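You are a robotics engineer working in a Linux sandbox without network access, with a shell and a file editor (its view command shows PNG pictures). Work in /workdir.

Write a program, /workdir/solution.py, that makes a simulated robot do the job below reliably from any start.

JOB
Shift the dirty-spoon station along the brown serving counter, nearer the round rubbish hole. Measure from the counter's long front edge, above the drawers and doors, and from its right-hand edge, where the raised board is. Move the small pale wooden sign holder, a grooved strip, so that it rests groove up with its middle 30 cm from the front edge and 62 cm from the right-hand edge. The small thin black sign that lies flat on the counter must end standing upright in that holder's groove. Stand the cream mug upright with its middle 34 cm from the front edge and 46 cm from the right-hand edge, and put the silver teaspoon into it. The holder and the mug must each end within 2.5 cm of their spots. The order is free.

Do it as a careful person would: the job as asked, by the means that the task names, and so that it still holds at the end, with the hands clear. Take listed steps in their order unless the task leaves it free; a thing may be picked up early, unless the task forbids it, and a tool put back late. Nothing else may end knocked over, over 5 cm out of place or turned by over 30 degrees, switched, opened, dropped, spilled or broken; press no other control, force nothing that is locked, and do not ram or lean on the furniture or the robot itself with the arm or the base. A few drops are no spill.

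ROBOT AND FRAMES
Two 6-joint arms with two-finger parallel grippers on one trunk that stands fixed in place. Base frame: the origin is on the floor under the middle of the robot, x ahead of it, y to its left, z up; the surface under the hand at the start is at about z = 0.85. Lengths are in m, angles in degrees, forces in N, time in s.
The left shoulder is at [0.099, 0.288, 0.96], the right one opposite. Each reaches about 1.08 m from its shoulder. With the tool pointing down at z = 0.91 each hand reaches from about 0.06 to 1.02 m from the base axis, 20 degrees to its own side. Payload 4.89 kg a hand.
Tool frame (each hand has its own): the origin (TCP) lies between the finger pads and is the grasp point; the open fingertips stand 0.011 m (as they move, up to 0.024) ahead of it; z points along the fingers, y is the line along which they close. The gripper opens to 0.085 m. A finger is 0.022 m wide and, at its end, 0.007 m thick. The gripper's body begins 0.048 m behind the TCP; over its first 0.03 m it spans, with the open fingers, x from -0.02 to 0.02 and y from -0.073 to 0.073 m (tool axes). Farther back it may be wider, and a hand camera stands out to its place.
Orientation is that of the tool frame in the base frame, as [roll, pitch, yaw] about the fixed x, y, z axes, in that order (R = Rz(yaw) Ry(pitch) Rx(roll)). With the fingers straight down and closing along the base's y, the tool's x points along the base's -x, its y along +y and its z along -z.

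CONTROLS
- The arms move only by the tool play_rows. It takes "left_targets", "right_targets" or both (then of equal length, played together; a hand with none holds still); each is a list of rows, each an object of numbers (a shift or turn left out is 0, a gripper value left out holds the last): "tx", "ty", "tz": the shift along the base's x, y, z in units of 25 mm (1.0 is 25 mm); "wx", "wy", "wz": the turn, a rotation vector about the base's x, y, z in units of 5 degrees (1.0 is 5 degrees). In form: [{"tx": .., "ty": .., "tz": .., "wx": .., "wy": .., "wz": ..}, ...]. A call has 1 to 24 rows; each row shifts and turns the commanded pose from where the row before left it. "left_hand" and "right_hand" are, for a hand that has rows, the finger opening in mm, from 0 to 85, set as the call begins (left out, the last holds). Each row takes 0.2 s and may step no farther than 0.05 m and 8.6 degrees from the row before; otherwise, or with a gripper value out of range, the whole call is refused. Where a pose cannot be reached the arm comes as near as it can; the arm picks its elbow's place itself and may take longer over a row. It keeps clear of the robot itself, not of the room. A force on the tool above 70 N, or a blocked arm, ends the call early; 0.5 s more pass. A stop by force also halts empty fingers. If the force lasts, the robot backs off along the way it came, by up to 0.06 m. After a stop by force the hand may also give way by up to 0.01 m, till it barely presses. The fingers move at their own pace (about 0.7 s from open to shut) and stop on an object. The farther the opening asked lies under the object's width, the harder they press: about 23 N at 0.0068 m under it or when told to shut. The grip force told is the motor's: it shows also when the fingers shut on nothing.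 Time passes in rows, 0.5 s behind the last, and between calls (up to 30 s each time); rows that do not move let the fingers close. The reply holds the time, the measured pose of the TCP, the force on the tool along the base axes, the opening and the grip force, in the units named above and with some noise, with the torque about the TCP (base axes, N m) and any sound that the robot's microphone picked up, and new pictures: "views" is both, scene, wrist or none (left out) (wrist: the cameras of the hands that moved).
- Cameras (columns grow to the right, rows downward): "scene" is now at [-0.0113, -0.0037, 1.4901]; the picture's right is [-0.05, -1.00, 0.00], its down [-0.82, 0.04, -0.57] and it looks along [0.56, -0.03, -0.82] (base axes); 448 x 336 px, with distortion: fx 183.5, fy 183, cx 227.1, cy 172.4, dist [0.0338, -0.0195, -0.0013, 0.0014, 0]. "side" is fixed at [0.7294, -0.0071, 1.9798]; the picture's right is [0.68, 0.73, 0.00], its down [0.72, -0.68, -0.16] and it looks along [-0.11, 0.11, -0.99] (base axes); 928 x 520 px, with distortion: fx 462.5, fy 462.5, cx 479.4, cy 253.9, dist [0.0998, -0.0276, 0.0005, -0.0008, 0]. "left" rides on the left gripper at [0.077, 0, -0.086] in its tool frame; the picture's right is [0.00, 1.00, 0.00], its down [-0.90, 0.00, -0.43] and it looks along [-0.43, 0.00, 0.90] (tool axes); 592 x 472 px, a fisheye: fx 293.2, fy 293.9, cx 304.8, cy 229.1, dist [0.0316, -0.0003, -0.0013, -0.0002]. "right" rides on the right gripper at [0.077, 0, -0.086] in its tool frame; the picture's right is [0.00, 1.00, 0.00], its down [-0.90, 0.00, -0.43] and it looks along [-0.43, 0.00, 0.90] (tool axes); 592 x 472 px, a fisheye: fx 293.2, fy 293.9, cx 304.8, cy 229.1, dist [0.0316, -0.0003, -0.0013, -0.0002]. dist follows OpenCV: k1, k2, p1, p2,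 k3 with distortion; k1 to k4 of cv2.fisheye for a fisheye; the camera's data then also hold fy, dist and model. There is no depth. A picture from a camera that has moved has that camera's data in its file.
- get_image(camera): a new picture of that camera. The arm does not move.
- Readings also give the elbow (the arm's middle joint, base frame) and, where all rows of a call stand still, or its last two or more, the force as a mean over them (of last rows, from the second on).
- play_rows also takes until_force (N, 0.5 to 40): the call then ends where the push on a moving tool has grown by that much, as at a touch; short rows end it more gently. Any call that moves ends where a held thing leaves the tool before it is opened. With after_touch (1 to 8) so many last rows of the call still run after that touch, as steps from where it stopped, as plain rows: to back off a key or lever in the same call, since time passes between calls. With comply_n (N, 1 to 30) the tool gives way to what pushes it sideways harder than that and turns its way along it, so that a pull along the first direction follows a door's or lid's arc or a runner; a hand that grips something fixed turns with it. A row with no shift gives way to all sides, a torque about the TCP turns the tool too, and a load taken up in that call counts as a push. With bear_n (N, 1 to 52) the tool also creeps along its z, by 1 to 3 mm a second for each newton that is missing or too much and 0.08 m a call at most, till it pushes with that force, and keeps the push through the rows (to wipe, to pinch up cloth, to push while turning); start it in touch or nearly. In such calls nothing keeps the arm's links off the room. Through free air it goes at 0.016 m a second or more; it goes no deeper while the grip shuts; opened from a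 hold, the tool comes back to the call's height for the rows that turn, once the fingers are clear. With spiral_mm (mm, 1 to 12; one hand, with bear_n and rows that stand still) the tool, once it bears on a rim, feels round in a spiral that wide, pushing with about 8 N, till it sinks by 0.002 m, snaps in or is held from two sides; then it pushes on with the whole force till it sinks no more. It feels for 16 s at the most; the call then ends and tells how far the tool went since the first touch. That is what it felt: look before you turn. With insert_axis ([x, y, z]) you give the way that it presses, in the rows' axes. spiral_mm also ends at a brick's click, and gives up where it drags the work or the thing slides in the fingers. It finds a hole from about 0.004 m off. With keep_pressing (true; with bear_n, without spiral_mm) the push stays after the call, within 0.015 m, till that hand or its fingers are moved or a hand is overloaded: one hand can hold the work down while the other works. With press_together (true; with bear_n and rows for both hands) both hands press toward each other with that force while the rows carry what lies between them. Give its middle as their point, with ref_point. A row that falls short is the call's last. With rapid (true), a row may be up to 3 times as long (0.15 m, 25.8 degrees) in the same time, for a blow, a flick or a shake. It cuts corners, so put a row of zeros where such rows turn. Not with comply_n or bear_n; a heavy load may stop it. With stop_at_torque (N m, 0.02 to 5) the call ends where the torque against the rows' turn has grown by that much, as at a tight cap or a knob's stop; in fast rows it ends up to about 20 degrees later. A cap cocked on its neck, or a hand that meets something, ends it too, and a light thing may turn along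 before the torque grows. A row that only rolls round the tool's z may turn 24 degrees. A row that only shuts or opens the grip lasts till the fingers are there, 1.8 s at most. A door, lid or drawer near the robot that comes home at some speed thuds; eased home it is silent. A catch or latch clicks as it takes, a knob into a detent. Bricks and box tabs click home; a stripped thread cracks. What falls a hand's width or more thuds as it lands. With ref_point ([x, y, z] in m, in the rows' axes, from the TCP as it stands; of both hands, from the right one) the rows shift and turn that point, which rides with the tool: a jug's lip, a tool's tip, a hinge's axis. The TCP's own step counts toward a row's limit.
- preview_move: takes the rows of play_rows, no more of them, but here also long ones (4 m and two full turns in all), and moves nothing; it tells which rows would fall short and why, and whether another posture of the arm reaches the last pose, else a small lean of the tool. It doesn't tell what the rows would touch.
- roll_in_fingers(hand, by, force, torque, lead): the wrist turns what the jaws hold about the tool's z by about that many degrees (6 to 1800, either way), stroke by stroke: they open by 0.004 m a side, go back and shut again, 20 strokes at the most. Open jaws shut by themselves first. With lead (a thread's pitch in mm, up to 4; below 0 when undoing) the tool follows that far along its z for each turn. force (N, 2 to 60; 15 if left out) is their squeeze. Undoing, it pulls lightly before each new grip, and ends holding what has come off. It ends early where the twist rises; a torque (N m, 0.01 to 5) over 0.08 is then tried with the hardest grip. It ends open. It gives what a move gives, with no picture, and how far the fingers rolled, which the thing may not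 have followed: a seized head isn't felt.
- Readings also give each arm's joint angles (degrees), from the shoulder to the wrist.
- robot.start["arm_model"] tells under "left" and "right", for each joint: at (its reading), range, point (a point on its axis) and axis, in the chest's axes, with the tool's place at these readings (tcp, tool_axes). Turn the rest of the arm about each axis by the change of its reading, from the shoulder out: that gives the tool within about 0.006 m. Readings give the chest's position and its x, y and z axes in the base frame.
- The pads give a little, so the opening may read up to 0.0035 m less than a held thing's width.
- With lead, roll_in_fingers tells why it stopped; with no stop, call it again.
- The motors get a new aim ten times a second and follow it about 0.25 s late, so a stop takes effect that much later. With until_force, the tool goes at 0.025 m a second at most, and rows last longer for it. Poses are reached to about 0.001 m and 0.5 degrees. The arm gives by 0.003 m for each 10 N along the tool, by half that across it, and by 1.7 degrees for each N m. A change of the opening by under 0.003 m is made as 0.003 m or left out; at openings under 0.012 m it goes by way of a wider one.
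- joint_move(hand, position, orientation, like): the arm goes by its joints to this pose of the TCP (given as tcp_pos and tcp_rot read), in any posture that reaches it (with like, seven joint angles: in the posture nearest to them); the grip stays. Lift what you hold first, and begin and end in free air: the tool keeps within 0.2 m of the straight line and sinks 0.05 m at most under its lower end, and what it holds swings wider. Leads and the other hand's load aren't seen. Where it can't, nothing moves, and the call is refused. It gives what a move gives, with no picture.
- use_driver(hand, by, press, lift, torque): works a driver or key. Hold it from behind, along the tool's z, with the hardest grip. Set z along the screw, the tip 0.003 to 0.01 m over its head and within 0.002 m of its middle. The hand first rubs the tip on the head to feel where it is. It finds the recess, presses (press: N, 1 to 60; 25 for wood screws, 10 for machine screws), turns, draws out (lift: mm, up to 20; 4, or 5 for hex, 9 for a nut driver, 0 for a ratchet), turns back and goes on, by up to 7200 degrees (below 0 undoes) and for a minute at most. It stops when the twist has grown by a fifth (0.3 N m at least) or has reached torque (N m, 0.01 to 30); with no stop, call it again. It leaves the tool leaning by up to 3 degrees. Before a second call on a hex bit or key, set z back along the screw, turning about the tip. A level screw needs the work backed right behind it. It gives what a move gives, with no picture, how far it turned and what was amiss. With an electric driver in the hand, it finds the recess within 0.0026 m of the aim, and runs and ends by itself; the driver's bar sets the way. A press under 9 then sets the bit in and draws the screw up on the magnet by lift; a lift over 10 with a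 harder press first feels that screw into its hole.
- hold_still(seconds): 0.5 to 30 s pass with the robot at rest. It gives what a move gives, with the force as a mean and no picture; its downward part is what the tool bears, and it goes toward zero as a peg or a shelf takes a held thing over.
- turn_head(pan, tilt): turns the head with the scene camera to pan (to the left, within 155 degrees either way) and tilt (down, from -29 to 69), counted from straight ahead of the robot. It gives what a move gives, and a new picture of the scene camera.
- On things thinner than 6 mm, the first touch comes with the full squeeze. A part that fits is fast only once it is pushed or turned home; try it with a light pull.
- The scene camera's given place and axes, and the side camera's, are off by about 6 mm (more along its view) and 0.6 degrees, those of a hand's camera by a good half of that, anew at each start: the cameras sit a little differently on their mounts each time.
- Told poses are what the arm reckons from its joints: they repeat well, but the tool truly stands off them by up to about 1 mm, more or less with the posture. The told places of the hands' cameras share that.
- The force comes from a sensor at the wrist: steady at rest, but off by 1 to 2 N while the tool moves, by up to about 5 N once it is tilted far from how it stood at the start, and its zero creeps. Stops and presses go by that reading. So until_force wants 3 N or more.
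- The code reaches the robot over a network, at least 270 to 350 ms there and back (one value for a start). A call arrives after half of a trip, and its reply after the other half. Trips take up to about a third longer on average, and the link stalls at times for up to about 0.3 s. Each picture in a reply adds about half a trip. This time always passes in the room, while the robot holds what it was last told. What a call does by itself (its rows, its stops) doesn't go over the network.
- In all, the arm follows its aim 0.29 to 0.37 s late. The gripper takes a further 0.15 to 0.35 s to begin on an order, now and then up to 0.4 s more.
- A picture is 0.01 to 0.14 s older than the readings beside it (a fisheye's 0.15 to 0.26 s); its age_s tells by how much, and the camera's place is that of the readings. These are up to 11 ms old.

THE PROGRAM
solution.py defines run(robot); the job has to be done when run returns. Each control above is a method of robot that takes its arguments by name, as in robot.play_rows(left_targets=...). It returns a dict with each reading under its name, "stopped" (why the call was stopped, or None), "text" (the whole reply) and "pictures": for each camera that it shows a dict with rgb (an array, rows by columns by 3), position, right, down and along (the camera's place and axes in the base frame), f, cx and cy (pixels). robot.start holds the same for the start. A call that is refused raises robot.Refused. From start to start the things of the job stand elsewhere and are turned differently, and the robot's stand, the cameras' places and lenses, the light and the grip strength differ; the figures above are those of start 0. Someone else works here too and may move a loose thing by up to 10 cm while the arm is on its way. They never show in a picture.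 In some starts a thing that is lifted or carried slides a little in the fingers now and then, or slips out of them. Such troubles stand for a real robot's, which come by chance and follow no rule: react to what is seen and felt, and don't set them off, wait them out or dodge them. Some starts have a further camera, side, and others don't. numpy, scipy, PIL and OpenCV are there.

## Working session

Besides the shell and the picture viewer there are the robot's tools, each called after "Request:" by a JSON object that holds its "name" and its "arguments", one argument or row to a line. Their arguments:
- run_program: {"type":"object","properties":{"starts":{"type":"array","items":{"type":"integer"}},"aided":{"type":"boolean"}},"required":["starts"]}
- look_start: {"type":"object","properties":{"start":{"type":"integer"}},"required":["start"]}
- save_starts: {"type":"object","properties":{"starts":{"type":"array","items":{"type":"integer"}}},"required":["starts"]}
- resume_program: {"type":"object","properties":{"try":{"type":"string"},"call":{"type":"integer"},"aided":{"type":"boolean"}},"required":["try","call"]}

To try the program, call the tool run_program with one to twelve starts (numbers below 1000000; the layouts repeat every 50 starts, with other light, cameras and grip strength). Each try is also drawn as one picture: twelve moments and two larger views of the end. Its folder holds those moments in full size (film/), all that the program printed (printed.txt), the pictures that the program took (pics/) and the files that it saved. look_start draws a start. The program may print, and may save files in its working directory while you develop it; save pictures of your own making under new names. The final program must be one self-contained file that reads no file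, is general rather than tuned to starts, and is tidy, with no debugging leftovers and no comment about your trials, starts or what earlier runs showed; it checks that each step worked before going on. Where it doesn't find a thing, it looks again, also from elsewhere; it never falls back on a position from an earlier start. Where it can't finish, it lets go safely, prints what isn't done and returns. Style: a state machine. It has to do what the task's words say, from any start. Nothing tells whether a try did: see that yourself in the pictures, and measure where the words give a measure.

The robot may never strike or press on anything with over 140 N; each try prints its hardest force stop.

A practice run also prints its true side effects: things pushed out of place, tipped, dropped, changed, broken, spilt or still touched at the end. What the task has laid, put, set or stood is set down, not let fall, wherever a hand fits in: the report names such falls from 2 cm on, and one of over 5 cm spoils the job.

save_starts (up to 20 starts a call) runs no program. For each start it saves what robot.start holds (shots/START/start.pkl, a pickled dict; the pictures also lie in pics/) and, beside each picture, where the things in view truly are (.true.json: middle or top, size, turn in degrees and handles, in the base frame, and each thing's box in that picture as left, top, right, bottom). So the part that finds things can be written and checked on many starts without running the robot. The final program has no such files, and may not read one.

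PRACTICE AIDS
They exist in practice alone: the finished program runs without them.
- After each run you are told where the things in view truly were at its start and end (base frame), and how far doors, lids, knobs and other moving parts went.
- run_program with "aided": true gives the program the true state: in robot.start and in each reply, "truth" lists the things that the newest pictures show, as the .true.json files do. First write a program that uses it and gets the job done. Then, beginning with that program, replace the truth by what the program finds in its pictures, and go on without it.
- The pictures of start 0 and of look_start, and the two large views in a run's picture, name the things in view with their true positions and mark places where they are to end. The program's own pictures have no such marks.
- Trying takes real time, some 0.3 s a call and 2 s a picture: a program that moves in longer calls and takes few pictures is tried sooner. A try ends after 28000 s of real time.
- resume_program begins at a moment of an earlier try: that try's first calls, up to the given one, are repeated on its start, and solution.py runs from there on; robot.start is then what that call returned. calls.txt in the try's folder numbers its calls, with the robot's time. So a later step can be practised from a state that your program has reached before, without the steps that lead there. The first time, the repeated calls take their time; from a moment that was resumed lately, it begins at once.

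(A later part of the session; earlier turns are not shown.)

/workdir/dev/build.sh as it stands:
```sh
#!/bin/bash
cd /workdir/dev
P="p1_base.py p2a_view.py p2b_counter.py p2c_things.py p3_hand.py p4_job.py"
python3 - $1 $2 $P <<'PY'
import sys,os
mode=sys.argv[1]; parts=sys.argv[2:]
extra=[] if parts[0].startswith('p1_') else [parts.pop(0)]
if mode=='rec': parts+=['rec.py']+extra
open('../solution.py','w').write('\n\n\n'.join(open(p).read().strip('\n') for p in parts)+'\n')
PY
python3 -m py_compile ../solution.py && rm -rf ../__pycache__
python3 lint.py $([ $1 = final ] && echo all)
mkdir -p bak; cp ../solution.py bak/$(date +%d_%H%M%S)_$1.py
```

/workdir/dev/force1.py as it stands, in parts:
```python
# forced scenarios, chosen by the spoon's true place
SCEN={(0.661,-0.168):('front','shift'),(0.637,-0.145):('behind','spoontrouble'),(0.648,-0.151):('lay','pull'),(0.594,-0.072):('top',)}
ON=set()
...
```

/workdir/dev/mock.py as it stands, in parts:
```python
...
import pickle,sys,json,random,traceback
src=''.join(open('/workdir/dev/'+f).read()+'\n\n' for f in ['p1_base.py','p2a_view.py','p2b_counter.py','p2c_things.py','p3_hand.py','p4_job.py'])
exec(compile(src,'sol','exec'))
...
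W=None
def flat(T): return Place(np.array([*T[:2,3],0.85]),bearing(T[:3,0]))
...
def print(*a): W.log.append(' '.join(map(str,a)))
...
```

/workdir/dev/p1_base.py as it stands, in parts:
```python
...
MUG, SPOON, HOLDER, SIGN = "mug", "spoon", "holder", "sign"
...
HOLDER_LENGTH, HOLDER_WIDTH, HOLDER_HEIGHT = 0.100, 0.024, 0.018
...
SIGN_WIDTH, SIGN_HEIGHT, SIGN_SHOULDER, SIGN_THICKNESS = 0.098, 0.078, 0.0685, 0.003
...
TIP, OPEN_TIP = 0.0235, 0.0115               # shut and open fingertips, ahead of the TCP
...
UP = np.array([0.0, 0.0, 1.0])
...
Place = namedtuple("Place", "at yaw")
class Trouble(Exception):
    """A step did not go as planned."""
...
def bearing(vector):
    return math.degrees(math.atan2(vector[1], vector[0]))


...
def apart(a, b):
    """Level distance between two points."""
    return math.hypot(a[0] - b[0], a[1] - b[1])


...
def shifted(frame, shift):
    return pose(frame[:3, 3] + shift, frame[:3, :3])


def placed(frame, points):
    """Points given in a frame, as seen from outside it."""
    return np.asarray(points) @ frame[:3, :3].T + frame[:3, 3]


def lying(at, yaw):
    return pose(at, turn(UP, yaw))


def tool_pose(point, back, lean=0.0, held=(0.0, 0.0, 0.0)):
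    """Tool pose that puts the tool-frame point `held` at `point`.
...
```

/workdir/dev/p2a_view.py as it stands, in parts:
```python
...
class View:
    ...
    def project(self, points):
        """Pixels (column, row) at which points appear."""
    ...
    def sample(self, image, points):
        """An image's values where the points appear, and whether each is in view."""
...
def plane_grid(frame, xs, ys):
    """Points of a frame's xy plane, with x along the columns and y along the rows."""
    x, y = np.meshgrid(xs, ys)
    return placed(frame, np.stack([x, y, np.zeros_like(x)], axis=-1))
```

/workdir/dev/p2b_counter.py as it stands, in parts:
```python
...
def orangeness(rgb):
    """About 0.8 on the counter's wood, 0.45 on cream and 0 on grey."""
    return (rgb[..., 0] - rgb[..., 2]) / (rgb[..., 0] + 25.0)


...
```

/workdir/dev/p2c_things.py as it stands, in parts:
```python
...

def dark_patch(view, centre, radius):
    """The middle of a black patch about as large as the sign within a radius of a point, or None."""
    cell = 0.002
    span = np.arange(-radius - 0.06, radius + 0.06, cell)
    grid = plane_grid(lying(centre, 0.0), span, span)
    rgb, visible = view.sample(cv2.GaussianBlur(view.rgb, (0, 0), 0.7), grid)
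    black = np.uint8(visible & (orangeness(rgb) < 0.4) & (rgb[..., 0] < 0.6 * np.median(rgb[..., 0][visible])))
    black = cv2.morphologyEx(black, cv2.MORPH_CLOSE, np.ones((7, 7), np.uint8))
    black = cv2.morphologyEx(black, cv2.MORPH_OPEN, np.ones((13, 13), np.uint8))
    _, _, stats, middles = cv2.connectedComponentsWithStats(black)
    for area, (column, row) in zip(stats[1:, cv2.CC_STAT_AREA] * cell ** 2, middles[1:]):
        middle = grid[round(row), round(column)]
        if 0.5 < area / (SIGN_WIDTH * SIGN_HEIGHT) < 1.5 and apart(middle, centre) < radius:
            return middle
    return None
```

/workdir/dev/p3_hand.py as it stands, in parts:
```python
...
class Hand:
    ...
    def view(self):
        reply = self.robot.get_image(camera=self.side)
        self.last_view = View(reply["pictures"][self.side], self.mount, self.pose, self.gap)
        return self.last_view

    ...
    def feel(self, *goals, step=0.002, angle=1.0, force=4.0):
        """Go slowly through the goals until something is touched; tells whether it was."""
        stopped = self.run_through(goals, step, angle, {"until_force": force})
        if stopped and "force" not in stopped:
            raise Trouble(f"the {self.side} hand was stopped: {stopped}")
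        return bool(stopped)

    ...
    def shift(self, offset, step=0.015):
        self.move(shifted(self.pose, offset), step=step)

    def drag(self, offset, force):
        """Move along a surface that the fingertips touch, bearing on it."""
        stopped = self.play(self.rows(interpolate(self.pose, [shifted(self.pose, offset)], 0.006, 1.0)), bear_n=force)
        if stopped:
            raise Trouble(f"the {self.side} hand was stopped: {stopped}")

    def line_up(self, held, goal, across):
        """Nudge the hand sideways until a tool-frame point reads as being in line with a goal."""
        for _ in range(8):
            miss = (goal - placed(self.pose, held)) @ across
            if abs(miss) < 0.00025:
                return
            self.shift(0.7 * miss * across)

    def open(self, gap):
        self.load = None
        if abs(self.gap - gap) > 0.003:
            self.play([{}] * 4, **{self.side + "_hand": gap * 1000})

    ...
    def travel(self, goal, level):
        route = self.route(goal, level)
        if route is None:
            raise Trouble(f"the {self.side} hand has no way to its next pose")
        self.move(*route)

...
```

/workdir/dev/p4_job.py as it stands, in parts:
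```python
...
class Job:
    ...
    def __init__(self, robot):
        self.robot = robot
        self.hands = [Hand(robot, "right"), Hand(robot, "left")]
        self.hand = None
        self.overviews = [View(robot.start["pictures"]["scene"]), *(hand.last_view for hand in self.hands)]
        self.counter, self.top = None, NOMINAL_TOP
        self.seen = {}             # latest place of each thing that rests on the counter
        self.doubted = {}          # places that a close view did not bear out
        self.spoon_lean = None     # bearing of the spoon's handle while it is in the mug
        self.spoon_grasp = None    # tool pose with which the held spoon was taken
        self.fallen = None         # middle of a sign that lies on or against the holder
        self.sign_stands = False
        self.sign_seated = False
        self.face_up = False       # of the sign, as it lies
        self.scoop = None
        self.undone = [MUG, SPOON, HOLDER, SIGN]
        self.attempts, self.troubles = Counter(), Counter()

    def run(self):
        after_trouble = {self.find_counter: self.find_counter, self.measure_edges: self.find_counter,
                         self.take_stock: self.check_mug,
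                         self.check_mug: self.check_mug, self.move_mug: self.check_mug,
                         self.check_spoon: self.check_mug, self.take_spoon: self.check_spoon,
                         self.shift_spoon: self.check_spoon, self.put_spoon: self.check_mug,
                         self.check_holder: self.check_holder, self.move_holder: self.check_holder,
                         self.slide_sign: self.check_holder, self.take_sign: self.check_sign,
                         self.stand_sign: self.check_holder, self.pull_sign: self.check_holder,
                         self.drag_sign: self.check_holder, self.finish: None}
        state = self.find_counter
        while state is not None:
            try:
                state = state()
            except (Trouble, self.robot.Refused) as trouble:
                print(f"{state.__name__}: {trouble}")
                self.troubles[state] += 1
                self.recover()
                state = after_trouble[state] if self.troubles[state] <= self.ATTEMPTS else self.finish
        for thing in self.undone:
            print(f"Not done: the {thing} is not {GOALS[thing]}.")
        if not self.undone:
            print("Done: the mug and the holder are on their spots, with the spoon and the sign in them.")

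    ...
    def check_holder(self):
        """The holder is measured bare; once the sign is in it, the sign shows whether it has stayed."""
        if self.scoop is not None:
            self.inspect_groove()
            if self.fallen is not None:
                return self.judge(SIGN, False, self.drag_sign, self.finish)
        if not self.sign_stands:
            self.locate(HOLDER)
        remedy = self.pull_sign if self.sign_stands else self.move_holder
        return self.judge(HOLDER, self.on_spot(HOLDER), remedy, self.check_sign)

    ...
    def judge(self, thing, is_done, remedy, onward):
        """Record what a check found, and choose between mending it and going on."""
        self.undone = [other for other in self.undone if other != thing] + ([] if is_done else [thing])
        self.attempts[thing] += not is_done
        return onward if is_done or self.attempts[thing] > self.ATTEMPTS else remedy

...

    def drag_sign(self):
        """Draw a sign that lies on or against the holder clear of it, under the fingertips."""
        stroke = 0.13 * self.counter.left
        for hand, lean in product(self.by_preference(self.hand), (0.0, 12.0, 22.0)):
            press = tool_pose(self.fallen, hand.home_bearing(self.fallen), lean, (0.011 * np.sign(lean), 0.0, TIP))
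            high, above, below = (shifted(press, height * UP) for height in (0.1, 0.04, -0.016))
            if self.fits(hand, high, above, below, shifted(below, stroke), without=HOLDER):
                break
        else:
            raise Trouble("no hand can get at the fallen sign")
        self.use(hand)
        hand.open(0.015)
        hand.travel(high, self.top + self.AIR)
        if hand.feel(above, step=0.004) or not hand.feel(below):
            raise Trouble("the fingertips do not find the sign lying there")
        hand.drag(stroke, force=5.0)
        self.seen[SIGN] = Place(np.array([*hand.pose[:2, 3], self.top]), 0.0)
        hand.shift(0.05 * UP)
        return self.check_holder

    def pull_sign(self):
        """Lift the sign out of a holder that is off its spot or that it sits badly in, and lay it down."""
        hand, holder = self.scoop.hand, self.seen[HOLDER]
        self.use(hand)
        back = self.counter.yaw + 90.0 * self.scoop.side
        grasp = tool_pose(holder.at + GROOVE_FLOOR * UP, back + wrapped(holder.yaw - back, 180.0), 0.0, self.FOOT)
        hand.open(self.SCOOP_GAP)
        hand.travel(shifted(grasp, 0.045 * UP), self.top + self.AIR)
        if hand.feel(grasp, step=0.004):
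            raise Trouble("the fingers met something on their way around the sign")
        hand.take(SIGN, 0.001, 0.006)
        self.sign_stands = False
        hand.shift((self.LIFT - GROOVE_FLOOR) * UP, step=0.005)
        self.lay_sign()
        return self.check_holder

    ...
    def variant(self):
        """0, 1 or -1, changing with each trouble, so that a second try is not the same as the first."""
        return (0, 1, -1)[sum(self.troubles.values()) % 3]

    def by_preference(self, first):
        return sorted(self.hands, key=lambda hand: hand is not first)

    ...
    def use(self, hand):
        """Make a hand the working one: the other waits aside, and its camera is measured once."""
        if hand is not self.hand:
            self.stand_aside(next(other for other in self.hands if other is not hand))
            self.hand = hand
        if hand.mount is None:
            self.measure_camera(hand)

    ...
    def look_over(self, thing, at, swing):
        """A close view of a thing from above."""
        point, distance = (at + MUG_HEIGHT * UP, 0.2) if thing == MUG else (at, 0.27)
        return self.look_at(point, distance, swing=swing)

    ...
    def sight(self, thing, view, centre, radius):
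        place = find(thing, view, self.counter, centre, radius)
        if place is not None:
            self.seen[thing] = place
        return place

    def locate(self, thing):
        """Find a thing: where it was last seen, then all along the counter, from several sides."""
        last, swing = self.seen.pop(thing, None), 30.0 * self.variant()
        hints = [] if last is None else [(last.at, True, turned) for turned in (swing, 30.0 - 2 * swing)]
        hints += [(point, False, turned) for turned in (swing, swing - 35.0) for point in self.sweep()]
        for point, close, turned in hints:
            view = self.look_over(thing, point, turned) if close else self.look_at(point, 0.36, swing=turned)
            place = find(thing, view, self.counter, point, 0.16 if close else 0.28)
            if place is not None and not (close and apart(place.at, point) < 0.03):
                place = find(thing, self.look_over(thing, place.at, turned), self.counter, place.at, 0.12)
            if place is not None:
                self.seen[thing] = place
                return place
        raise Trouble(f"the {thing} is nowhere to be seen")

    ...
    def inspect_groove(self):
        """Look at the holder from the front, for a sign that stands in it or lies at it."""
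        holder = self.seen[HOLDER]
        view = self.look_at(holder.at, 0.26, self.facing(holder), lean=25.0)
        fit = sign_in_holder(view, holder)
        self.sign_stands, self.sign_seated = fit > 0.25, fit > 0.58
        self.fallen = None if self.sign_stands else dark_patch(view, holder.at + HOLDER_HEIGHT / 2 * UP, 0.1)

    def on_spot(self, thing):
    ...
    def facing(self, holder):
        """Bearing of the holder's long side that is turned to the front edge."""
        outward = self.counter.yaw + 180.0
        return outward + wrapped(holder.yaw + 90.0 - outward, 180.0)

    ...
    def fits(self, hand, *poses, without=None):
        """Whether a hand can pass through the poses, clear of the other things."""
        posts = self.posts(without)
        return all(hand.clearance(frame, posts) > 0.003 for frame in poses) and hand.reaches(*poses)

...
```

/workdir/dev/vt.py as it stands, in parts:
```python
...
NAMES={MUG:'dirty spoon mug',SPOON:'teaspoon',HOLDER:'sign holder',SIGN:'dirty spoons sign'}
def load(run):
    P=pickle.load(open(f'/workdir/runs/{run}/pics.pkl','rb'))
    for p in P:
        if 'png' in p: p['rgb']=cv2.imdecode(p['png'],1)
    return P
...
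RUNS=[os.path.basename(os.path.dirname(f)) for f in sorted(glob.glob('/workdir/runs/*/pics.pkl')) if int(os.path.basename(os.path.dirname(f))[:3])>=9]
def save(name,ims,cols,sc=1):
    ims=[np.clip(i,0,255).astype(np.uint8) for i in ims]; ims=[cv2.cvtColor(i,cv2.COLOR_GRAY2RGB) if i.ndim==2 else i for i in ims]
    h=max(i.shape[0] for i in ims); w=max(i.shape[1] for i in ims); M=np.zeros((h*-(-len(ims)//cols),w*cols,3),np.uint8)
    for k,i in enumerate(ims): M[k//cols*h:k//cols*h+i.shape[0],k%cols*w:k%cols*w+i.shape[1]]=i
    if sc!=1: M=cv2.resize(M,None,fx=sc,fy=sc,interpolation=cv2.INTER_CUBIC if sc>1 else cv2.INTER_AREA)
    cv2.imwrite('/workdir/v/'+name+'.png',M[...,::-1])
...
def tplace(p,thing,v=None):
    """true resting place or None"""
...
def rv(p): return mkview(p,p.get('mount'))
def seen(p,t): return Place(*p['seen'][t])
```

View /workdir/v/d.png

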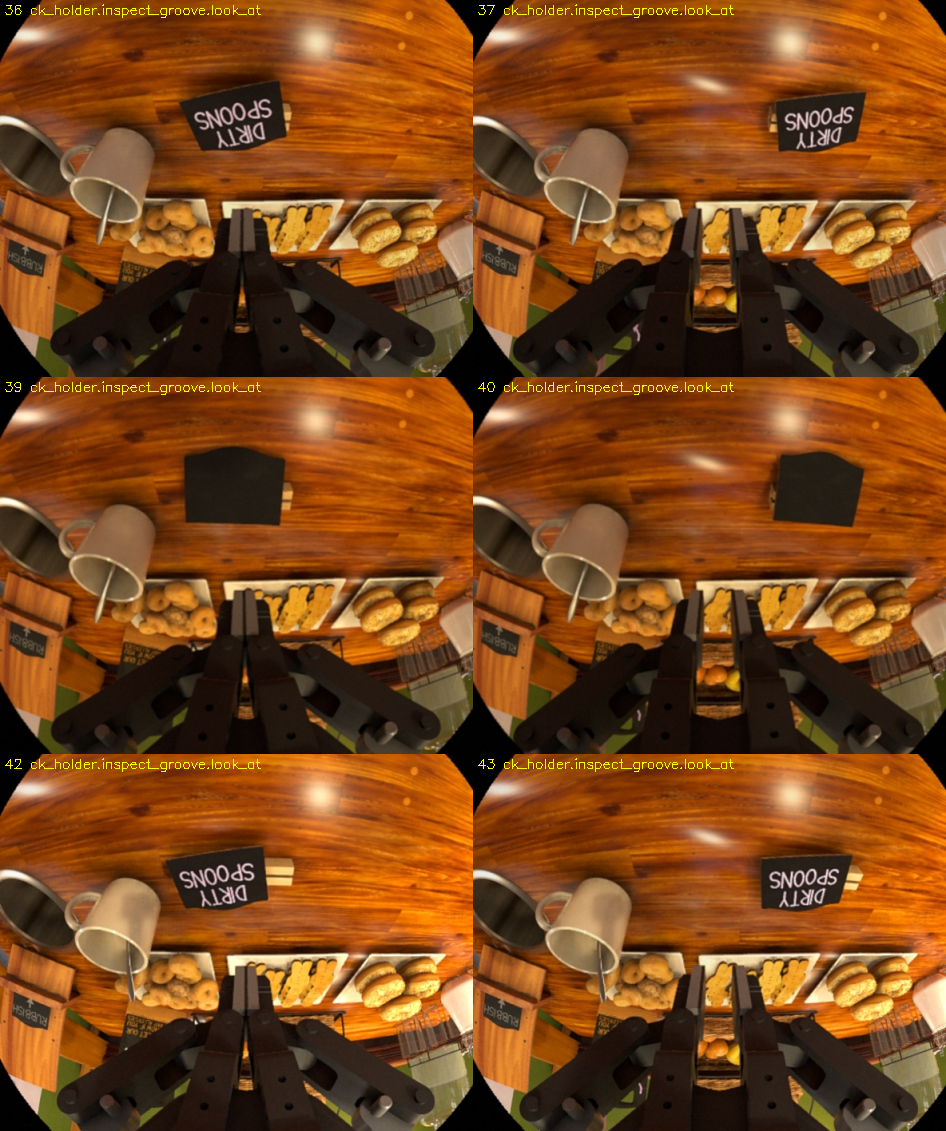

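```bash
cd /workdir/dev; python3 - <<'E'
import re
s=open('p4_job.py').read()
a=s.index('    def drag_sign(self):'); b=s.index('    def pull_sign(self):')
s=s[:a]+'''    def rake_sign(self):
        """Push a sign that lies on or against the holder away by its edge, with the fingers passing clear of the holder."""
        holder = self.seen[HOLDER]
        frame = lying(holder.at, self.facing(holder) - 90.0)
        along, beside, _ = placed(np.linalg.inv(frame), self.fallen).T
        offset, side = abs(beside.mean()), math.copysign(1.0, beside.mean())
        near, far = (offset - 0.015, offset + 0.015) if offset > 0.045 else (-0.02, max(offset, 0.02))
        behind, beyond = (placed(frame, [x, side * (near + far) / 2, 0.0]) for x in (along.min() - 0.016, 0.08))
        for hand, lean, flip in product(self.by_preference(self.hand), (0.0, 15.0, 30.0), (0.0, 180.0)):
            back, lean = bearing(frame[:3, 0]) + flip, -lean if flip else lean
            first, last = (tool_pose(at, back, lean, (0.011 * np.sign(lean), 0.0, TIP)) for at in (behind, beyond))
            above = shifted(first, -0.13 * first[:3, 2])
            if self.fits(hand, above, first, last, without=HOLDER):
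                break
        else:
            raise Trouble("no hand can get at the fallen sign")
        self.use(hand)
        hand.open(far - near)
        hand.travel(above, self.top + self.AIR)
        if hand.feel(shifted(first, 0.004 * UP), step=0.004) or not hand.feel(shifted(first, -0.009 * UP)):
            raise Trouble("the fingertips found no counter beside the fallen sign")
        hand.shift(0.001 * UP)
        self.seen[SIGN] = Place(beyond + 0.06 * frame[:3, 0], 0.0)
        if hand.feel(shifted(hand.pose, beyond - behind), step=0.004, force=8.0):
            raise Trouble("the fallen sign does not give way")
        hand.shift(0.05 * UP)
        return self.check_holder

'''+s[b:]
s=s.replace('self.drag_sign: self.check_holder','self.rake_sign: self.check_holder')
s=s.replace('''        if self.scoop is not None:
            self.inspect_groove()
            if self.fallen is not None:
                return self.judge(SIGN, False, self.drag_sign, self.finish)
        if not self.sign_stands:
            self.locate(HOLDER)
''','''        if self.scoop is None:
            self.locate(HOLDER)
        elif not self.inspect_groove():
            last = self.seen[HOLDER]
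            self.fallen = dark_patch(self.look_over(HOLDER, last.at, 0.0), last)
            if self.fallen is not None:
                return self.judge(SIGN, False, self.rake_sign, self.finish)
            if apart(self.locate(HOLDER).at, last.at) > 0.005:
                self.inspect_groove()
''')
s=s.replace('''        """Look at the holder from the front, for a sign that stands in it or lies at it."""''','''        """Look at the holder from the front; tells whether the sign stands in it."""''')
s=s.replace('''        self.fallen = None if self.sign_stands else dark_patch(view, holder.at + HOLDER_HEIGHT / 2 * UP, 0.1)
''','''        return self.sign_stands
''')
s=s.replace("# middle of a sign that lies on or against the holder","# points of a sign that lies on or against the holder")
s=s.replace("last, swing = self.seen.pop(thing, None), 30.0 * self.variant()","last, swing = self.seen.get(thing), 30.0 * self.variant()")
s=s.replace('''                return place
        raise Trouble(f"the {thing} is nowhere to be seen")''','''                return place
        if thing == SPOON:
            self.seen.pop(SPOON, None)    # it may be in the mug
        raise Trouble(f"the {thing} is nowhere to be seen")''')
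open('p4_job.py','w').write(s)
s=open('p3_hand.py').read()
a=s.index('    def drag(self'); b=s.index('    def line_up(')
open('p3_hand.py','w').write(s[:a]+s[b:])
s=open('p2c_things.py').read()
a=s.index('def dark_patch(')
s=s[:a]+'''def dark_patch(view, holder):
    """The points of a black patch, about as large as the sign, that lies on or next to the holder; or None."""
    cell = 0.002
    xs, ys = np.arange(-0.2, 0.2, cell), np.arange(-0.16, 0.16, cell)
    grid = plane_grid(lying(holder.at + HOLDER_HEIGHT / 2 * UP, holder.yaw), xs, ys)
    rgb, visible = view.sample(cv2.GaussianBlur(view.rgb, (0, 0), 0.7), grid)
    black = np.uint8(visible & (orangeness(rgb) < 0.4) & (rgb[..., 0] < 0.6 * np.median(rgb[..., 0][visible])))
    black = cv2.morphologyEx(black, cv2.MORPH_CLOSE, np.ones((7, 7), np.uint8))
    black = cv2.morphologyEx(black, cv2.MORPH_OPEN, np.ones((13, 13), np.uint8))
    _, labels = cv2.connectedComponents(black)
    near = (np.abs(xs) < HOLDER_LENGTH / 2 + 0.025) & (np.abs(ys) < HOLDER_WIDTH / 2 + 0.025)[:, None]
    for label in np.unique(labels[near & (labels > 0)]):
        if 0.6 < np.sum(labels == label) * cell ** 2 / (SIGN_WIDTH * SIGN_HEIGHT) < 1.5:
            return grid[labels == label]
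    return None
'''
open('p2c_things.py','w').write(s)
E
cat mock.py; cat vt.py
```

```text
# kinematic dry run with perfect perception
import pickle,sys,json,random,traceback
src=''.join(open('/workdir/dev/'+f).read()+'\n\n' for f in ['p1_base.py','p2a_view.py','p2b_counter.py','p2c_things.py','p3_hand.py','p4_job.py'])
exec(compile(src,'sol','exec'))
START=[pickle.load(open(f'/workdir/shots/{k}/start.pkl','rb')) for k in(0,6,20,28)]
class View:
    def __init__(s,picture,mount=None,tool=None,gap=None):
        s.tool=tool; s.position=placed(tool,CAMERA_AT) if tool is not None else None
W=None
def flat(T): return Place(np.array([*T[:2,3],0.85]),bearing(T[:3,0]))
class World:
    Refused=type('Refused',(Exception,),{})
    def __init__(s,seed,stand=None,shove=True):
        global W; W=s
        s.rng=r=random.Random(seed); s.start=r.choice(START)
        yaw,u,v=stand or r.choice([(45,u,v) for u in(-.21,-.21,-.26) for v in(1.14,1.19,1.24)]+[(0,-.46,.74),(0,r.choice([-.36,-.41,-.46,-.51]),r.choice([.64,.69,.74,.79,.84]))])
        s.stand=(yaw,u,v); c=s.c=CounterTop(0.85*UP-u*heading(yaw)-v*heading(yaw+90),yaw,1.12)
        s.T={MUG:lying(c.point(.358,.97)-0.0135*heading(yaw-138),yaw-138),HOLDER:lying(c.point(.308,1.035),yaw-127),SIGN:lying(c.point(.101,.96),yaw+180),
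             SPOON:lying(c.point(r.uniform(.12,.2),r.uniform(.58,.72)),r.uniform(0,360))}
        s.ch={k:Chain(s.start,k) for k in('left','right')}; s.q={k:np.radians(s.start[k+'_joint angles'])[s.ch[k].live] for k in s.ch}
        s.P={k:s.ch[k].forward(s.q[k])[0] for k in s.ch}; s.gap={k:.085 for k in s.ch}
        s.held=None; s.in_mug=s.stands=False; s.log=[]; s.calls=0; s.rows=0; s.faceup=False
        s.shove=r.choice([MUG,SPOON,HOLDER,SIGN]) if shove else None; s.slip=r.choice([None,None,SPOON,SIGN,HOLDER,MUG]) if shove else None; s.slipat=r.uniform(.02,.4); s.near={}
    def reply(s,stopped=None):
        d={'stopped':stopped,'text':'','pictures':{'left':None,'right':None,'scene':None}}
        for k in s.ch:
            q=np.zeros(7); q[s.ch[k].live]=np.degrees(s.q[k])
            d.update({k+'_tcp_pos':s.P[k][:3,3],k+'_tcp_rot':Rotation.from_matrix(s.P[k][:3,:3]).as_euler('xyz',degrees=True),k+'_joint angles':q,k+'_finger_gap':s.gap[k]})
        return d
    def preview_move(s,**k): return {'text':''}
    def get_image(s,camera): return s.reply()
    def turn_head(s,**k): return s.reply()
    def touches(s,side,P):
        g=s.gap[side]; tip=TIP-0.012*(g/0.085)**2.5
        pts=placed(P,[(x,y*(g/2+.004),tip) for x in(-.011,.011) for y in(-1,1)])
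        if np.any((pts[:,2]<.8499)&(s.c.measure(pts)[0]>0.002)): return True
        if s.held:
            t,rel=s.held; T=P@rel
            if t in(MUG,HOLDER): return T[2,3]<.8499
            if t==SIGN and abs(T[2,2])<.3:
                lo=placed(T,[(-SIGN_HEIGHT/2,y,0) for y in(-.049,.049)]); lo=lo[np.argmin(lo[:,2])]
                loc=placed(np.linalg.inv(s.T[HOLDER]),lo)
                return lo[2]<.85+(0 if abs(loc[1])>.012 else GROOVE_FLOOR)
        return False
    def posts(s):
        out={}
        if not(s.held and s.held[0]==MUG):
            at,yaw=flat(s.T[MUG]); out['mug']=[(at,MUG_RADIUS,.85+MUG_HEIGHT),(at+.058*heading(yaw),.01,.93)]
        if not(s.held and s.held[0]==HOLDER):
            at,yaw=flat(s.T[HOLDER]); out['holder']=[(at+x*heading(yaw),.012,.85+(.085 if s.stands else .018)) for x in(-.04,-.02,0,.02,.04)]
        out['food']=[(s.c.point(u,v),.05,.85+h) for u,v,h in((.5,.98,.1),(.5,.92,.1),(.49,.85,.04),(.49,.75,.04),(.49,.65,.04),(.49,.55,.05),(.49,.48,.05),(.43,1.23,.08))]
        out['rack']=[(s.c.point(.68,v),.08,1.35) for v in(.6,.7,.8,.9)]+[(s.c.point(.58,1.25),.09,1.12)]
        return out
    def play_rows(s,until_force=None,**k):
        side='left' if 'left_targets' in k else 'right'; s.calls+=1; ch=s.ch[side]; hand=[h for h in s.job.hands if h.side==side][0]
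        names=[f.name for f in traceback.extract_stack() if f.filename=='sol']+['']; state=names[names.index('run')+1]
        if side+'_hand' in k:
            g=k[side+'_hand']/1000
            if g==0:
                t=s.taking; s.held=(t,np.linalg.inv(s.P[side])@s.T[t]); s.carried=0
                s.gap[side]={MUG:.005,HOLDER:.024,SPOON:.009,SIGN:.078 if state=='slide_sign' else .003}[t]
                if t==SIGN and state!='slide_sign':
                    s.stands=False; s.held=(t,pose(Job.FOOT-[0,0,SIGN_HEIGHT/2],np.array([[0,1,0],[0,0,-1],[-1,0,0.]])))
            else:
                s.gap[side]=g
                if s.held:
                    t=s.held[0]; s.held=None
                    if t==SPOON and state=='put_spoon': s.in_mug=True
                    if t==SIGN and state=='stand_sign': s.stands=True
                    elif not(t==SPOON and s.in_mug): s.T[t]=lying(*flat(s.T[t]))
        if 'bear_n' in k: s.T[SIGN]=shifted(s.T[SIGN],.025*np.sum([[r['tx'],r['ty'],0] for r in k[side+'_targets']],axis=0)); s.log.append('shove=dragged')
        for row in k[side+'_targets']:
            s.rows+=1; P=s.P[side]
            d=np.array([row.get(a,0) for a in('tx','ty','tz')])*.025; w=np.radians([row.get(a,0)*5. for a in('wx','wy','wz')])
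            G=pose(P[:3,3]+d,cv2.Rodrigues(w)[0]@P[:3,:3])
            if d[2]<-1e-9 and s.touches(side,G):
                if until_force: return s.reply('force')
                s.log.append(f'RAM {state}')
            q=ch.solve(G,s.q[side])
            if q is None or np.any(q<ch.low-.05) or np.any(q>ch.high+.035):
                s.log.append(f'LIMIT {".".join(names[names.index("run")+1:-3])} {None if q is None else np.degrees(q).round()}'); return s.reply('blocked')
            s.q[side],s.P[side]=q,G
            for n,posts in s.posts().items():
                if (n,state) in(('mug','move_mug'),('holder','move_holder'),('mug','put_spoon'),('holder','stand_sign'),('holder','pull_sign'),('holder','drag_sign')): continue
                c=hand.clearance(G,posts)
                if s.held and s.held[0]==MUG: c=min(c,min(apart(s.T[MUG][:3,3],at)-r-MUG_RADIUS if top>s.T[MUG][2,3] else 1 for at,r,top in posts))
                if c<-0.001: s.near[n,state]=min(s.near.get((n,state),0),round(c*1000))
            if s.held:
                t,rel=s.held; s.T[t]=G@rel; s.carried+=np.linalg.norm(d)
                if t==s.slip and s.carried>s.slipat and state in('move_mug','move_holder','put_spoon','stand_sign') and s.T[t][2,3]<.92 and (t!=SPOON or s.P[side][2,3]<.92):
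                    s.slip=None; s.held=None; s.gap[side]=0; at,yaw=flat(s.T[t])
                    if t==SIGN:
                        yaw=bearing(G[:3,1])+s.rng.choice([0,180]); at=at+.039*heading(yaw); s.faceup=s.rng.random()<.5
                    s.T[t]=lying(at,yaw+s.rng.uniform(-20,20)); s.log.append(f'slip {t} uv{np.round(s.c.measure(at),2)}'); return s.reply('left the tool')
        return s.reply()
    def do_shove(s,t):
        s.shove=None; at,yaw=flat(s.T[t]); R={MUG:.055,HOLDER:.05,SIGN:.06,SPOON:.06}
        for _ in range(100):
            new=at+s.rng.uniform(.03,.1)*heading(s.rng.uniform(0,360)); u,v=s.c.measure(new)
            if .045<u<.43-R[t]*.7 and v<1.08+u and all(apart(new,T[:3,3])>(R[t]+R[o])*.85 for o,T in s.T.items() if o!=t):
                s.T[t]=lying(new,yaw+s.rng.uniform(-30,30)); s.log.append(f'shove {t} uv{np.round((u,v),2)}'); return
def rough_counter(v,top): return CounterTop(W.c.point(0,W.rng.uniform(-.08,.03)),W.c.yaw,1.16)
def measure_counter(v,r): return CounterTop(W.c.corner,W.c.yaw,1.15)
def measure_mount(v,p): return np.eye(4),.85
def find(t,view,c,centre,radius):
    if (t==SPOON and W.in_mug) or (t==SIGN and W.stands) or apart(W.T[t][:3,3],centre)>radius: return None
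    return flat(W.T[t])
def still_there(t,view,c,place):
    if W.shove==t: W.do_shove(t)
    return apart(W.T[t][:3,3],place.at)<.008
def dark_patch(v,c,r): return np.array([*W.T[SIGN][:2,3],c[2]]) if apart(W.T[SIGN][:3,3],c)<r else None
def mug_ahead(v,m): return True
def spoon_in_mug(v,m): return (1.0 if W.in_mug else 0),bearing(W.T[SPOON][:3,0])+180
def sign_in_holder(v,h): return .8 if W.stands else 0
def shows_text(v,s): return W.faceup
_take=Hand.take
def take(s,t,a,b): W.taking=t; _take(s,t,a,b)
Hand.take=take
def print(*a): W.log.append(' '.join(map(str,a)))
def one(seed,**k):
    w=World(seed,**k); w.job=j=Job(w)
    try: j.run()
    except Exception: w.log.append('CRASH '+traceback.format_exc()[-500:])
    ok=w.log[-1].startswith('Done') and not w.near and not any(l.startswith(('RAM','LIMIT')) for l in w.log)
    odd=[l for l in w.log[:-1] if not l.startswith(('shove','slip')) and 'no longer' not in l and 'left the fingers' not in l]
    return ok and not odd,w
if __name__=='__main__':
    import builtins,multiprocessing as mp
    def f(seed):
        ok,w=one(seed); L=[]
        for l in w.log:
            if l not in L and 'no longer' not in l and 'left the fingers' not in l: L.append(l[:110])
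        return None if ok else f'{seed} {w.stand} {w.near} '+' | '.join(dict.fromkeys(L))
    cv2.setNumThreads(1); n=0
    for r in mp.Pool(2).imap(f,range(int(sys.argv[1]),int(sys.argv[2]))):
        if r: n+=1; builtins.print(r,flush=True)
    builtins.print('odd',n)
# test harness
import sys,pickle,glob,os,json,time
src=''.join(open('/workdir/dev/'+f).read() for f in ['p1_base.py','p2a_view.py','p2b_counter.py','p2c_things.py'] if os.path.exists('/workdir/dev/'+f))
exec(compile(src,'vision','exec'))
NAMES={MUG:'dirty spoon mug',SPOON:'teaspoon',HOLDER:'sign holder',SIGN:'dirty spoons sign'}
def load(run):
    P=pickle.load(open(f'/workdir/runs/{run}/pics.pkl','rb'))
    for p in P:
        if 'png' in p: p['rgb']=cv2.imdecode(p['png'],1)
    return P
def mkview(p,mount=None): return View(p,mount,p.get('tool'),p.get('gap'))
def true_frame(tr):
    t=tr['middle counter top']; u=heading(t['yaw']+90); v=heading(t['yaw']+180)
    return CounterTop(np.array(t['top'])-0.34*u-0.64*v,t['yaw']+90,1.12)
def calib(P,cam='right'):
    ps=[p for p in P if 'measure_camera' in p['tag'] and p['cam']==cam][:4]
    c=true_frame(P[0]['truth']); sh=np.array([0.06,-0.42 if cam=='right' else 0.42,0])
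    patch=c.point(0.17,np.clip(c.measure(sh)[1],0.5,0.8))
    return measure_mount([mkview(p) for p in ps],patch)
RUNS=[os.path.basename(os.path.dirname(f)) for f in sorted(glob.glob('/workdir/runs/*/pics.pkl')) if int(os.path.basename(os.path.dirname(f))[:3])>=9]
def save(name,ims,cols,sc=1):
    ims=[np.clip(i,0,255).astype(np.uint8) for i in ims]; ims=[cv2.cvtColor(i,cv2.COLOR_GRAY2RGB) if i.ndim==2 else i for i in ims]
    h=max(i.shape[0] for i in ims); w=max(i.shape[1] for i in ims); M=np.zeros((h*-(-len(ims)//cols),w*cols,3),np.uint8)
    for k,i in enumerate(ims): M[k//cols*h:k//cols*h+i.shape[0],k%cols*w:k%cols*w+i.shape[1]]=i
    if sc!=1: M=cv2.resize(M,None,fx=sc,fy=sc,interpolation=cv2.INTER_CUBIC if sc>1 else cv2.INTER_AREA)
    cv2.imwrite('/workdir/v/'+name+'.png',M[...,::-1])
def faceup(p,v,at):
    g=np.linspace(-0.025,0.025,40); x,ok=v.sample(v.rgb,plane_grid(lying(at,0),g,g))
    if ok.mean()<0.3: return False
    b=x[ok][:,2]; return np.percentile(b,92)>np.percentile(b,30)+45
def tplace(p,thing,v=None):
    """true resting place or None"""
    t=p['truth'].get(NAMES[thing])
    if t is None or t.get('yaw') is None: return None
    at=np.array([*t['centre'][:2],0.85]); yaw=t['yaw']+{MUG:-90,SIGN:-90}.get(thing,0)
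    z={MUG:.894,SPOON:.855,HOLDER:.859,SIGN:.851}[thing]
    if abs(t['centre'][2]-z)>0.0025: return None
    if thing==MUG: at=at-0.0135*heading(yaw)
    if thing==SIGN and v is not None and faceup(p,v,at): yaw+=180
    return Place(at,yaw)
_C={}
def views(run):
    P=load(run); cal={}
    for cam in('left','right'):
        try: cal[cam]=calib(P,cam)
        except Exception as e: pass
    for i,p in enumerate(P):
        if p['cam'] in cal and p['tag']!='start': yield i,p,mkview(p,cal[p['cam']][0]),cal[p['cam']][1]
def rv(p): return mkview(p,p.get('mount'))
def seen(p,t): return Place(*p['seen'][t])
```

```bash
cd /workdir/dev; python3 - <<'E'
s=open('mock.py').read()
s=s.replace("""        if 'bear_n' in k: s.T[SIGN]=shifted(s.T[SIGN],.025*np.sum([[r['tx'],r['ty'],0] for r in k[side+'_targets']],axis=0)); s.log.append('shove=dragged')
""","""        if state=='rake_sign' and until_force==8: s.T[SIGN]=lying(s.job.seen[SIGN].at,flat(s.T[SIGN]).yaw+s.rng.uniform(-20,20)); s.log.append('shove=raked'); s.raked=True
""")
s=s.replace("('holder','drag_sign')","('holder','rake_sign')")
s=s.replace("""def dark_patch(v,c,r): return np.array([*W.T[SIGN][:2,3],c[2]]) if apart(W.T[SIGN][:3,3],c)<r else None""",
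"""def dark_patch(v,h):
    pts=plane_grid(lying(*flat(W.T[SIGN])),np.linspace(-.039,.039,9),np.linspace(-.049,.049,9)).reshape(-1,3); loc=placed(np.linalg.inv(lying(*h)),pts)
    return pts if not W.stands and np.any((abs(loc[:,0])<.075)&(abs(loc[:,1])<.037)) else None""")
s=s.replace("s.slipat=r.uniform(.02,.4);","s.slipat=r.uniform(.02,.4 if s.slip!=SIGN else .8);\n        if len(sys.argv)>3: s.slip=SIGN; s.slipat=r.uniform(.45,.75)\n        pass;")
s=s.replace("def print(*a): W.log.append(' '.join(map(str,a)))","""def print(*a):
    W.log.append(' '.join(map(str,a)))
    if sys.exc_info()[0] not in(None,Trouble): W.log.append('CRASH '+traceback.format_exc()[-400:])""")
s=s.replace("return None if ok else f'{seed}","return (None if not getattr(w,'raked',0) else '') if ok else f'{seed}")
s=s.replace("        if r: n+=1; builtins.print(r,flush=True)\n    builtins.print('odd',n)","        m+=r==''\n        if r: n+=1; builtins.print(r,flush=True)\n    builtins.print('odd',n,'raked ok',m)").replace("cv2.setNumThreads(1); n=0","cv2.setNumThreads(1); n=m=0")
open('mock.py','w').write(s)
s=open('p4_job.py').read()
s=s.replace("""            except (Trouble, self.robot.Refused) as trouble:
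                print(f"{state.__name__}: {trouble}")""","""            except Exception as trouble:    # whatever went wrong, let go safely and check again
                print(f"{state.__name__}: {trouble}")""")
s=s.replace("""            except (Trouble, self.robot.Refused) as trouble:
                print(f"{step.__name__}: {trouble}")""","""            except Exception as trouble:
                print(f"{step.__name__}: {trouble}")""")
open('p4_job.py','w').write(s)
E
export OMP_NUM_THREADS=1; time python3 mock.py 0 100 sign
```

```text
odd 0 raked ok 58
real	1m24.005s
user	2m44.507s
sys	0m0.324s
```

```bash
cd /workdir/dev; cat > t29.py <<'E'
exec(open('vt.py').read())
ims=[]; n=fp=0
for run in RUNS:
    if int(run[:3])<11: continue
    P=load(run)
    for i,p in enumerate(P):
        if 'check_holder' not in p['tag'] or 'inspect' in p['tag'] or p.get('mount') is None: continue
        h=tplace(p,HOLDER)
        if h is None: continue
        v=rv(p)
        if apart(v.position,h.at)>0.09: continue
        pts=dark_patch(v,h); s=p['truth'][NAMES[SIGN]]; near=apart(s['centre'],h.at)<0.09; n+=1
        if pts is not None or near:
            print(run,i,p['tag'][-25:],near,s['centre'],None if pts is None else (pts.mean(0).round(3),round(len(pts)*4e-6/(.098*.078),2)))
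            im=p['rgb'].copy()
            if pts is not None:
                for x,y in v.project(pts[::7]): cv2.circle(im,(int(x),int(y)),1,(0,255,0),-1)
            ims.append(im)
print(n); save('d',ims[:9],3,0.6)
E
python3 t29.py
```

```text
011_start55 55 eck_holder.locate.look_at True [0.798, -0.077, 0.896] None
011_start61 43 eck_holder.locate.look_at True [0.799, -0.077, 0.896] None
017_start103 39 .locate.look_over.look_at True [0.717, 0.004, 0.869] (array([0.725, 0.   , 0.859]), 0.69)
017_start106 41 .locate.look_over.look_at True [0.672, 0.023, 0.867] (array([0.681, 0.023, 0.859]), 0.71)
017_start106 48 eck_holder.locate.look_at True [0.672, 0.023, 0.867] (array([0.676, 0.027, 0.859]), 0.86)
36
```

View /workdir/v/d.png

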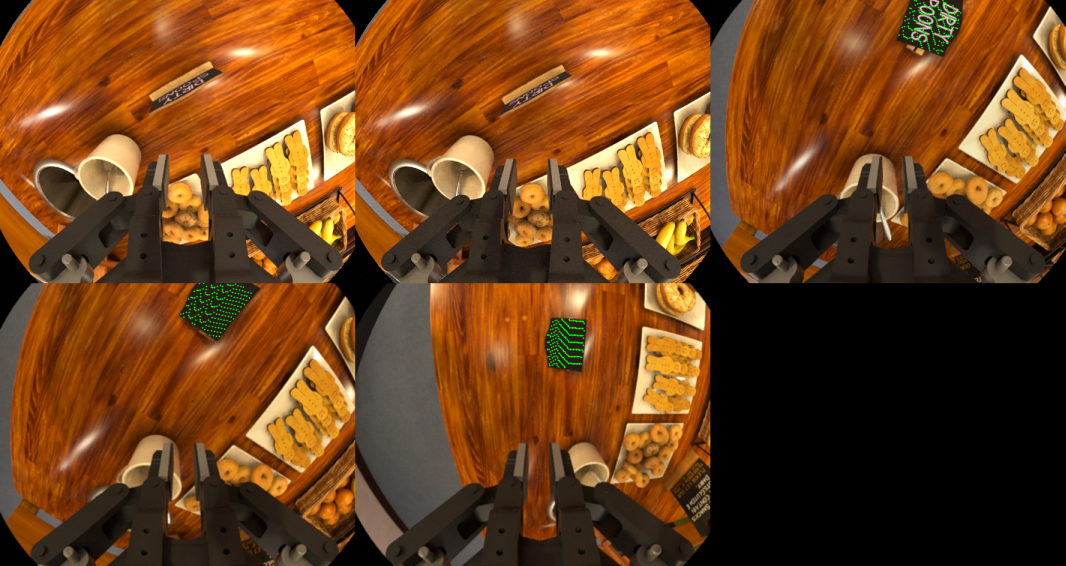

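```bash
cd /workdir/dev; sed -i 's/if 0.6 < np.sum(labels == label)/if 0.5 < np.sum(labels == label)/' p2c_things.py; sed -i "s/('front','shift')/('front',)/; s/('behind','spoontrouble')/('behind',)/" force1.py; ./build.sh rec force1.py; grep -n "slide_sign\|>>>" ../runs/017_start108/log.txt | cut -c1-200 | sed -n 1,60p
```

```text
102:100 177.1 slide_sign.locate.look_over.look_at.move r n13  pos[0.4107, 0.0837, 1.0292] F[0.0, -0.1, -0.4] gap0.0479 q[43, 16, 0, 88, 104, 90, 0] 
103:101 slide_sign.locate.look_over.look_at get_image
105:102 180.3 slide_sign.slide.approach.open r n4 {'right_hand': 85.0} pos[0.4108, 0.0836, 1.0292] F[-0.3, 0.3, -0.3] gap0.0851 q[43, 16, 0, 88, 104, 90, 0] 
106:104 185.1 slide_sign.slide.approach.travel.move r n17  pos[0.3819, 0.0574, 0.8783] F[-0.4, -0.3, -0.4] gap0.0847 q[42, 20, 0, 107, 127, 90, -93] 
107:105 slide_sign.slide.approach.confirm.confirm get_image
109:106 187.4 slide_sign.slide.approach.feel r n3 {'until_force': 4.0} pos[0.3825, 0.0572, 0.8667] F[-0.2, -0.8, 0.4] gap0.0847 q[42, 22, 0, 108, 129, 90, -93] 
110:107 189.6 slide_sign.slide.feel r n7 {'until_force': 4.0} pos[0.3825, 0.0575, 0.8605] F[0.0, -0.2, 1.2] gap0.0851 q[42, 22, 0, 108, 130, 90, -93] stopped in row 7 (right hand): the force on the to
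111:108 slide_sign.slide.confirm.confirm get_image
113:109 191.4 slide_sign.slide.shift.move r n1  pos[0.3825, 0.0573, 0.8618] F[-0.2, -0.6, 0.4] gap0.0851 q[42, 22, 0, 108, 130, 90, -93] 
114:110 194.1 slide_sign.slide.take r n6 {'right_hand': 0} pos[0.3828, 0.057, 0.8638] F[0.2, 1.2, 5.3] gap0.078 q[42, 22, 0, 108, 129, 90, -93] 
115:111 198.3 slide_sign.slide.move r n15  pos[0.277, 0.0363, 0.8636] F[-0.1, 0.6, 3.6] gap0.078 q[49, 14, 0, 120, 133, 90, -86] 
116:112 200.5 slide_sign.slide.open r n4 {'right_hand': 85.0} pos[0.2776, 0.0367, 0.8628] F[-1.2, -0.5, 0.8] gap0.0851 q[49, 14, 0, 119, 134, 90, -86] 
117:113 202.5 slide_sign.slide.move r n5  pos[0.2772, 0.0362, 0.9733] F[-0.6, -0.1, 0.1] gap0.0851 q[49, 4, 0, 111, 116, 90, -86] 
118:114 slide_sign get_image
135:>>> FORCED lay
136:>>> stand_sign: forced
151:146 277.0 slide_sign.locate.look_over.look_at.move r n15  pos[0.2849, 0.0743, 1.0309] F[0.3, -0.4, 0.7] gap0.0399 q[51, 7, 0, 100, 106, 90, -28] 
152:147 slide_sign.locate.look_over.look_at get_image
154:148 280.6 slide_sign.slide.approach.open r n4 {'right_hand': 85.0} pos[0.2852, 0.0743, 1.0308] F[0.1, -0.1, 0.6] gap0.0851 q[51, 7, 0, 99, 106, 90, -28] 
155:150 284.5 slide_sign.slide.approach.travel.move r n12  pos[0.2904, 0.0513, 0.8787] F[-1.1, 0.3, 0.3] gap0.0851 q[49, 14, 0, 116, 130, 90, -86] 
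156:151 slide_sign.slide.approach.confirm.confirm get_image
158:152 287.0 slide_sign.slide.approach.feel r n4 {'until_force': 4.0} pos[0.2903, 0.0508, 0.8665] F[-0.6, -0.2, 0.9] gap0.0851 q[49, 16, 0, 116, 132, 90, -86] 
159:153 289.2 slide_sign.slide.feel r n6 {'until_force': 4.0} pos[0.2906, 0.0509, 0.8605] F[-1.1, -1.1, 2.1] gap0.0851 q[49, 16, 0, 117, 133, 90, -86] stopped in row 6 (right hand): the force on the t
160:154 slide_sign.slide.confirm.confirm get_image
162:>>> slide_sign: the sign is no longer where it was seen
171:164 307.2 slide_sign.locate.look_over.look_at.move r n15  pos[0.3267, 0.0638, 1.0294] F[0.3, 0.8, 0.7] gap0.0851 q[47, 8, 0, 98, 106, 90, 28] 
172:165 slide_sign.locate.look_over.look_at get_image
174:167 313.3 slide_sign.slide.approach.travel.move r n20  pos[0.2914, 0.0504, 0.8792] F[0.1, 0.1, 1.1] gap0.0851 q[49, 14, 0, 115, 129, 90, -86] 
175:168 slide_sign.slide.approach.confirm.confirm get_image
177:169 315.8 slide_sign.slide.approach.feel r n4 {'until_force': 4.0} pos[0.2904, 0.0514, 0.8661] F[-0.7, -0.1, 0.6] gap0.0851 q[49, 16, 0, 116, 132, 90, -86] 
178:170 317.8 slide_sign.slide.feel r n6 {'until_force': 4.0} pos[0.2905, 0.0506, 0.8603] F[-0.3, -0.1, 1.1] gap0.0851 q[49, 16, 0, 117, 133, 90, -86] stopped in row 6 (right hand): the force on the t
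179:171 slide_sign.slide.confirm.confirm get_image
181:172 319.7 slide_sign.slide.shift.move r n1  pos[0.2908, 0.0508, 0.8613] F[-0.1, -0.2, 1.0] gap0.0851 q[49, 16, 0, 116, 132, 90, -86] 
182:173 322.4 slide_sign.slide.take r n6 {'right_hand': 0} pos[0.2905, 0.051, 0.8636] F[-0.3, 0.3, 3.9] gap0.078 q[49, 16, 0, 117, 133, 90, -86] 
183:174 326.1 slide_sign.slide.move r n13  pos[0.2771, 0.0374, 0.8638] F[1.2, 0.4, 4.0] gap0.078 q[49, 14, 0, 119, 133, 90, -86] 
184:175 328.5 slide_sign.slide.open r n4 {'right_hand': 85.0} pos[0.277, 0.0376, 0.8628] F[-0.1, -0.5, 0.5] gap0.0851 q[49, 14, 0, 119, 132, 90, -85] 
185:176 330.6 slide_sign.slide.move r n5  pos[0.2768, 0.037, 0.973] F[-0.3, 0.1, 0.1] gap0.0851 q[49, 5, 0, 111, 115, 90, -85] 
186:177 slide_sign get_image
218:>>> FORCED pull
226:>>> pull_sign: the sign has left the fingers
235:226 431.4 slide_sign.locate.look_over.look_at.move r n7  pos[0.633, 0.0415, 1.0303] F[0.6, 0.2, 0.4] gap0.0 q[28, 33, 0, 63, 96, 90, 0] 
236:227 slide_sign.locate.look_over.look_at get_image
238:229 434.5 slide_sign.locate.look_over.look_at.move r n4  pos[0.6779, -0.0212, 1.0304] F[-1.2, 0.1, 0.6] gap0.0 q[22, 34, 0, 63, 96, 90, 0] 
239:230 slide_sign.locate.look_over.look_at get_image
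241:231 438.2 slide_sign.slide.approach.open r n4 {'right_hand': 85.0} pos[0.6778, -0.021, 1.0305] F[-1.2, 0.1, 0.6] gap0.0851 q[22, 34, 0, 63, 96, 90, 0] 
242:233 443.6 slide_sign.slide.approach.travel.move r n20  pos[0.6416, -0.0356, 0.8783] F[-0.5, 0.6, 1.2] gap0.0851 q[22, 35, 0, 84, 119, 90, -112] 
243:234 slide_sign.slide.approach.confirm.confirm get_image
245:235 445.8 slide_sign.slide.approach.feel r n3 {'until_force': 4.0} pos[0.6423, -0.0356, 0.8665] F[-0.4, 1.0, 0.8] gap0.0851 q[22, 35, 0, 85, 120, 90, -113] 
246:236 447.8 slide_sign.slide.feel r n6 {'until_force': 4.0} pos[0.6421, -0.0355, 0.8606] F[-0.1, 0.2, 1.7] gap0.0851 q[22, 36, 0, 85, 121, 90, -113] stopped in row 6 (right hand): the force on the t
247:237 slide_sign.slide.confirm.confirm get_image
249:238 449.7 slide_sign.slide.shift.move r n1  pos[0.6422, -0.0354, 0.8617] F[-0.6, -0.1, 0.7] gap0.0851 q[22, 36, 0, 85, 121, 90, -113] 
250:239 452.3 slide_sign.slide.take r n6 {'right_hand': 0} pos[0.6425, -0.0356, 0.8637] F[-2.1, 0.5, 6.0] gap0.078 q[22, 36, 0, 85, 121, 90, -113] 
251:240 458.2 slide_sign.slide.move r n24  pos[0.5696, -0.2374, 0.8635] F[0.3, 1.2, 3.5] gap0.078 q[5, 18, 0, 114, 132, 90, -130] 
252:241 459.4 slide_sign.slide.move r n1  pos[0.5615, -0.2467, 0.8637] F[0.3, 0.1, 3.5] gap0.078 q[4, 16, 0, 116, 132, 90, -131] 
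253:242 461.7 slide_sign.slide.open r n4 {'right_hand': 85.0} pos[0.561, -0.2459, 0.8629] F[-0.5, -0.4, 0.5] gap0.0851 q[4, 17, 0, 115, 132, 90, -131] 
254:243 463.8 slide_sign.slide.move r n5  pos[0.5607, -0.246, 0.9733] F[-0.3, 0.1, 0.8] gap0.0851 q[4, 8, 0, 107, 115, 90, -131] 
255:244 slide_sign get_image
300:>>> Done: the mug and the holder are on their spots, with the spoon and the sign in them.
301:>>> counter [ 0.9907 -0.693   0.8491] 45.0 1.151
```

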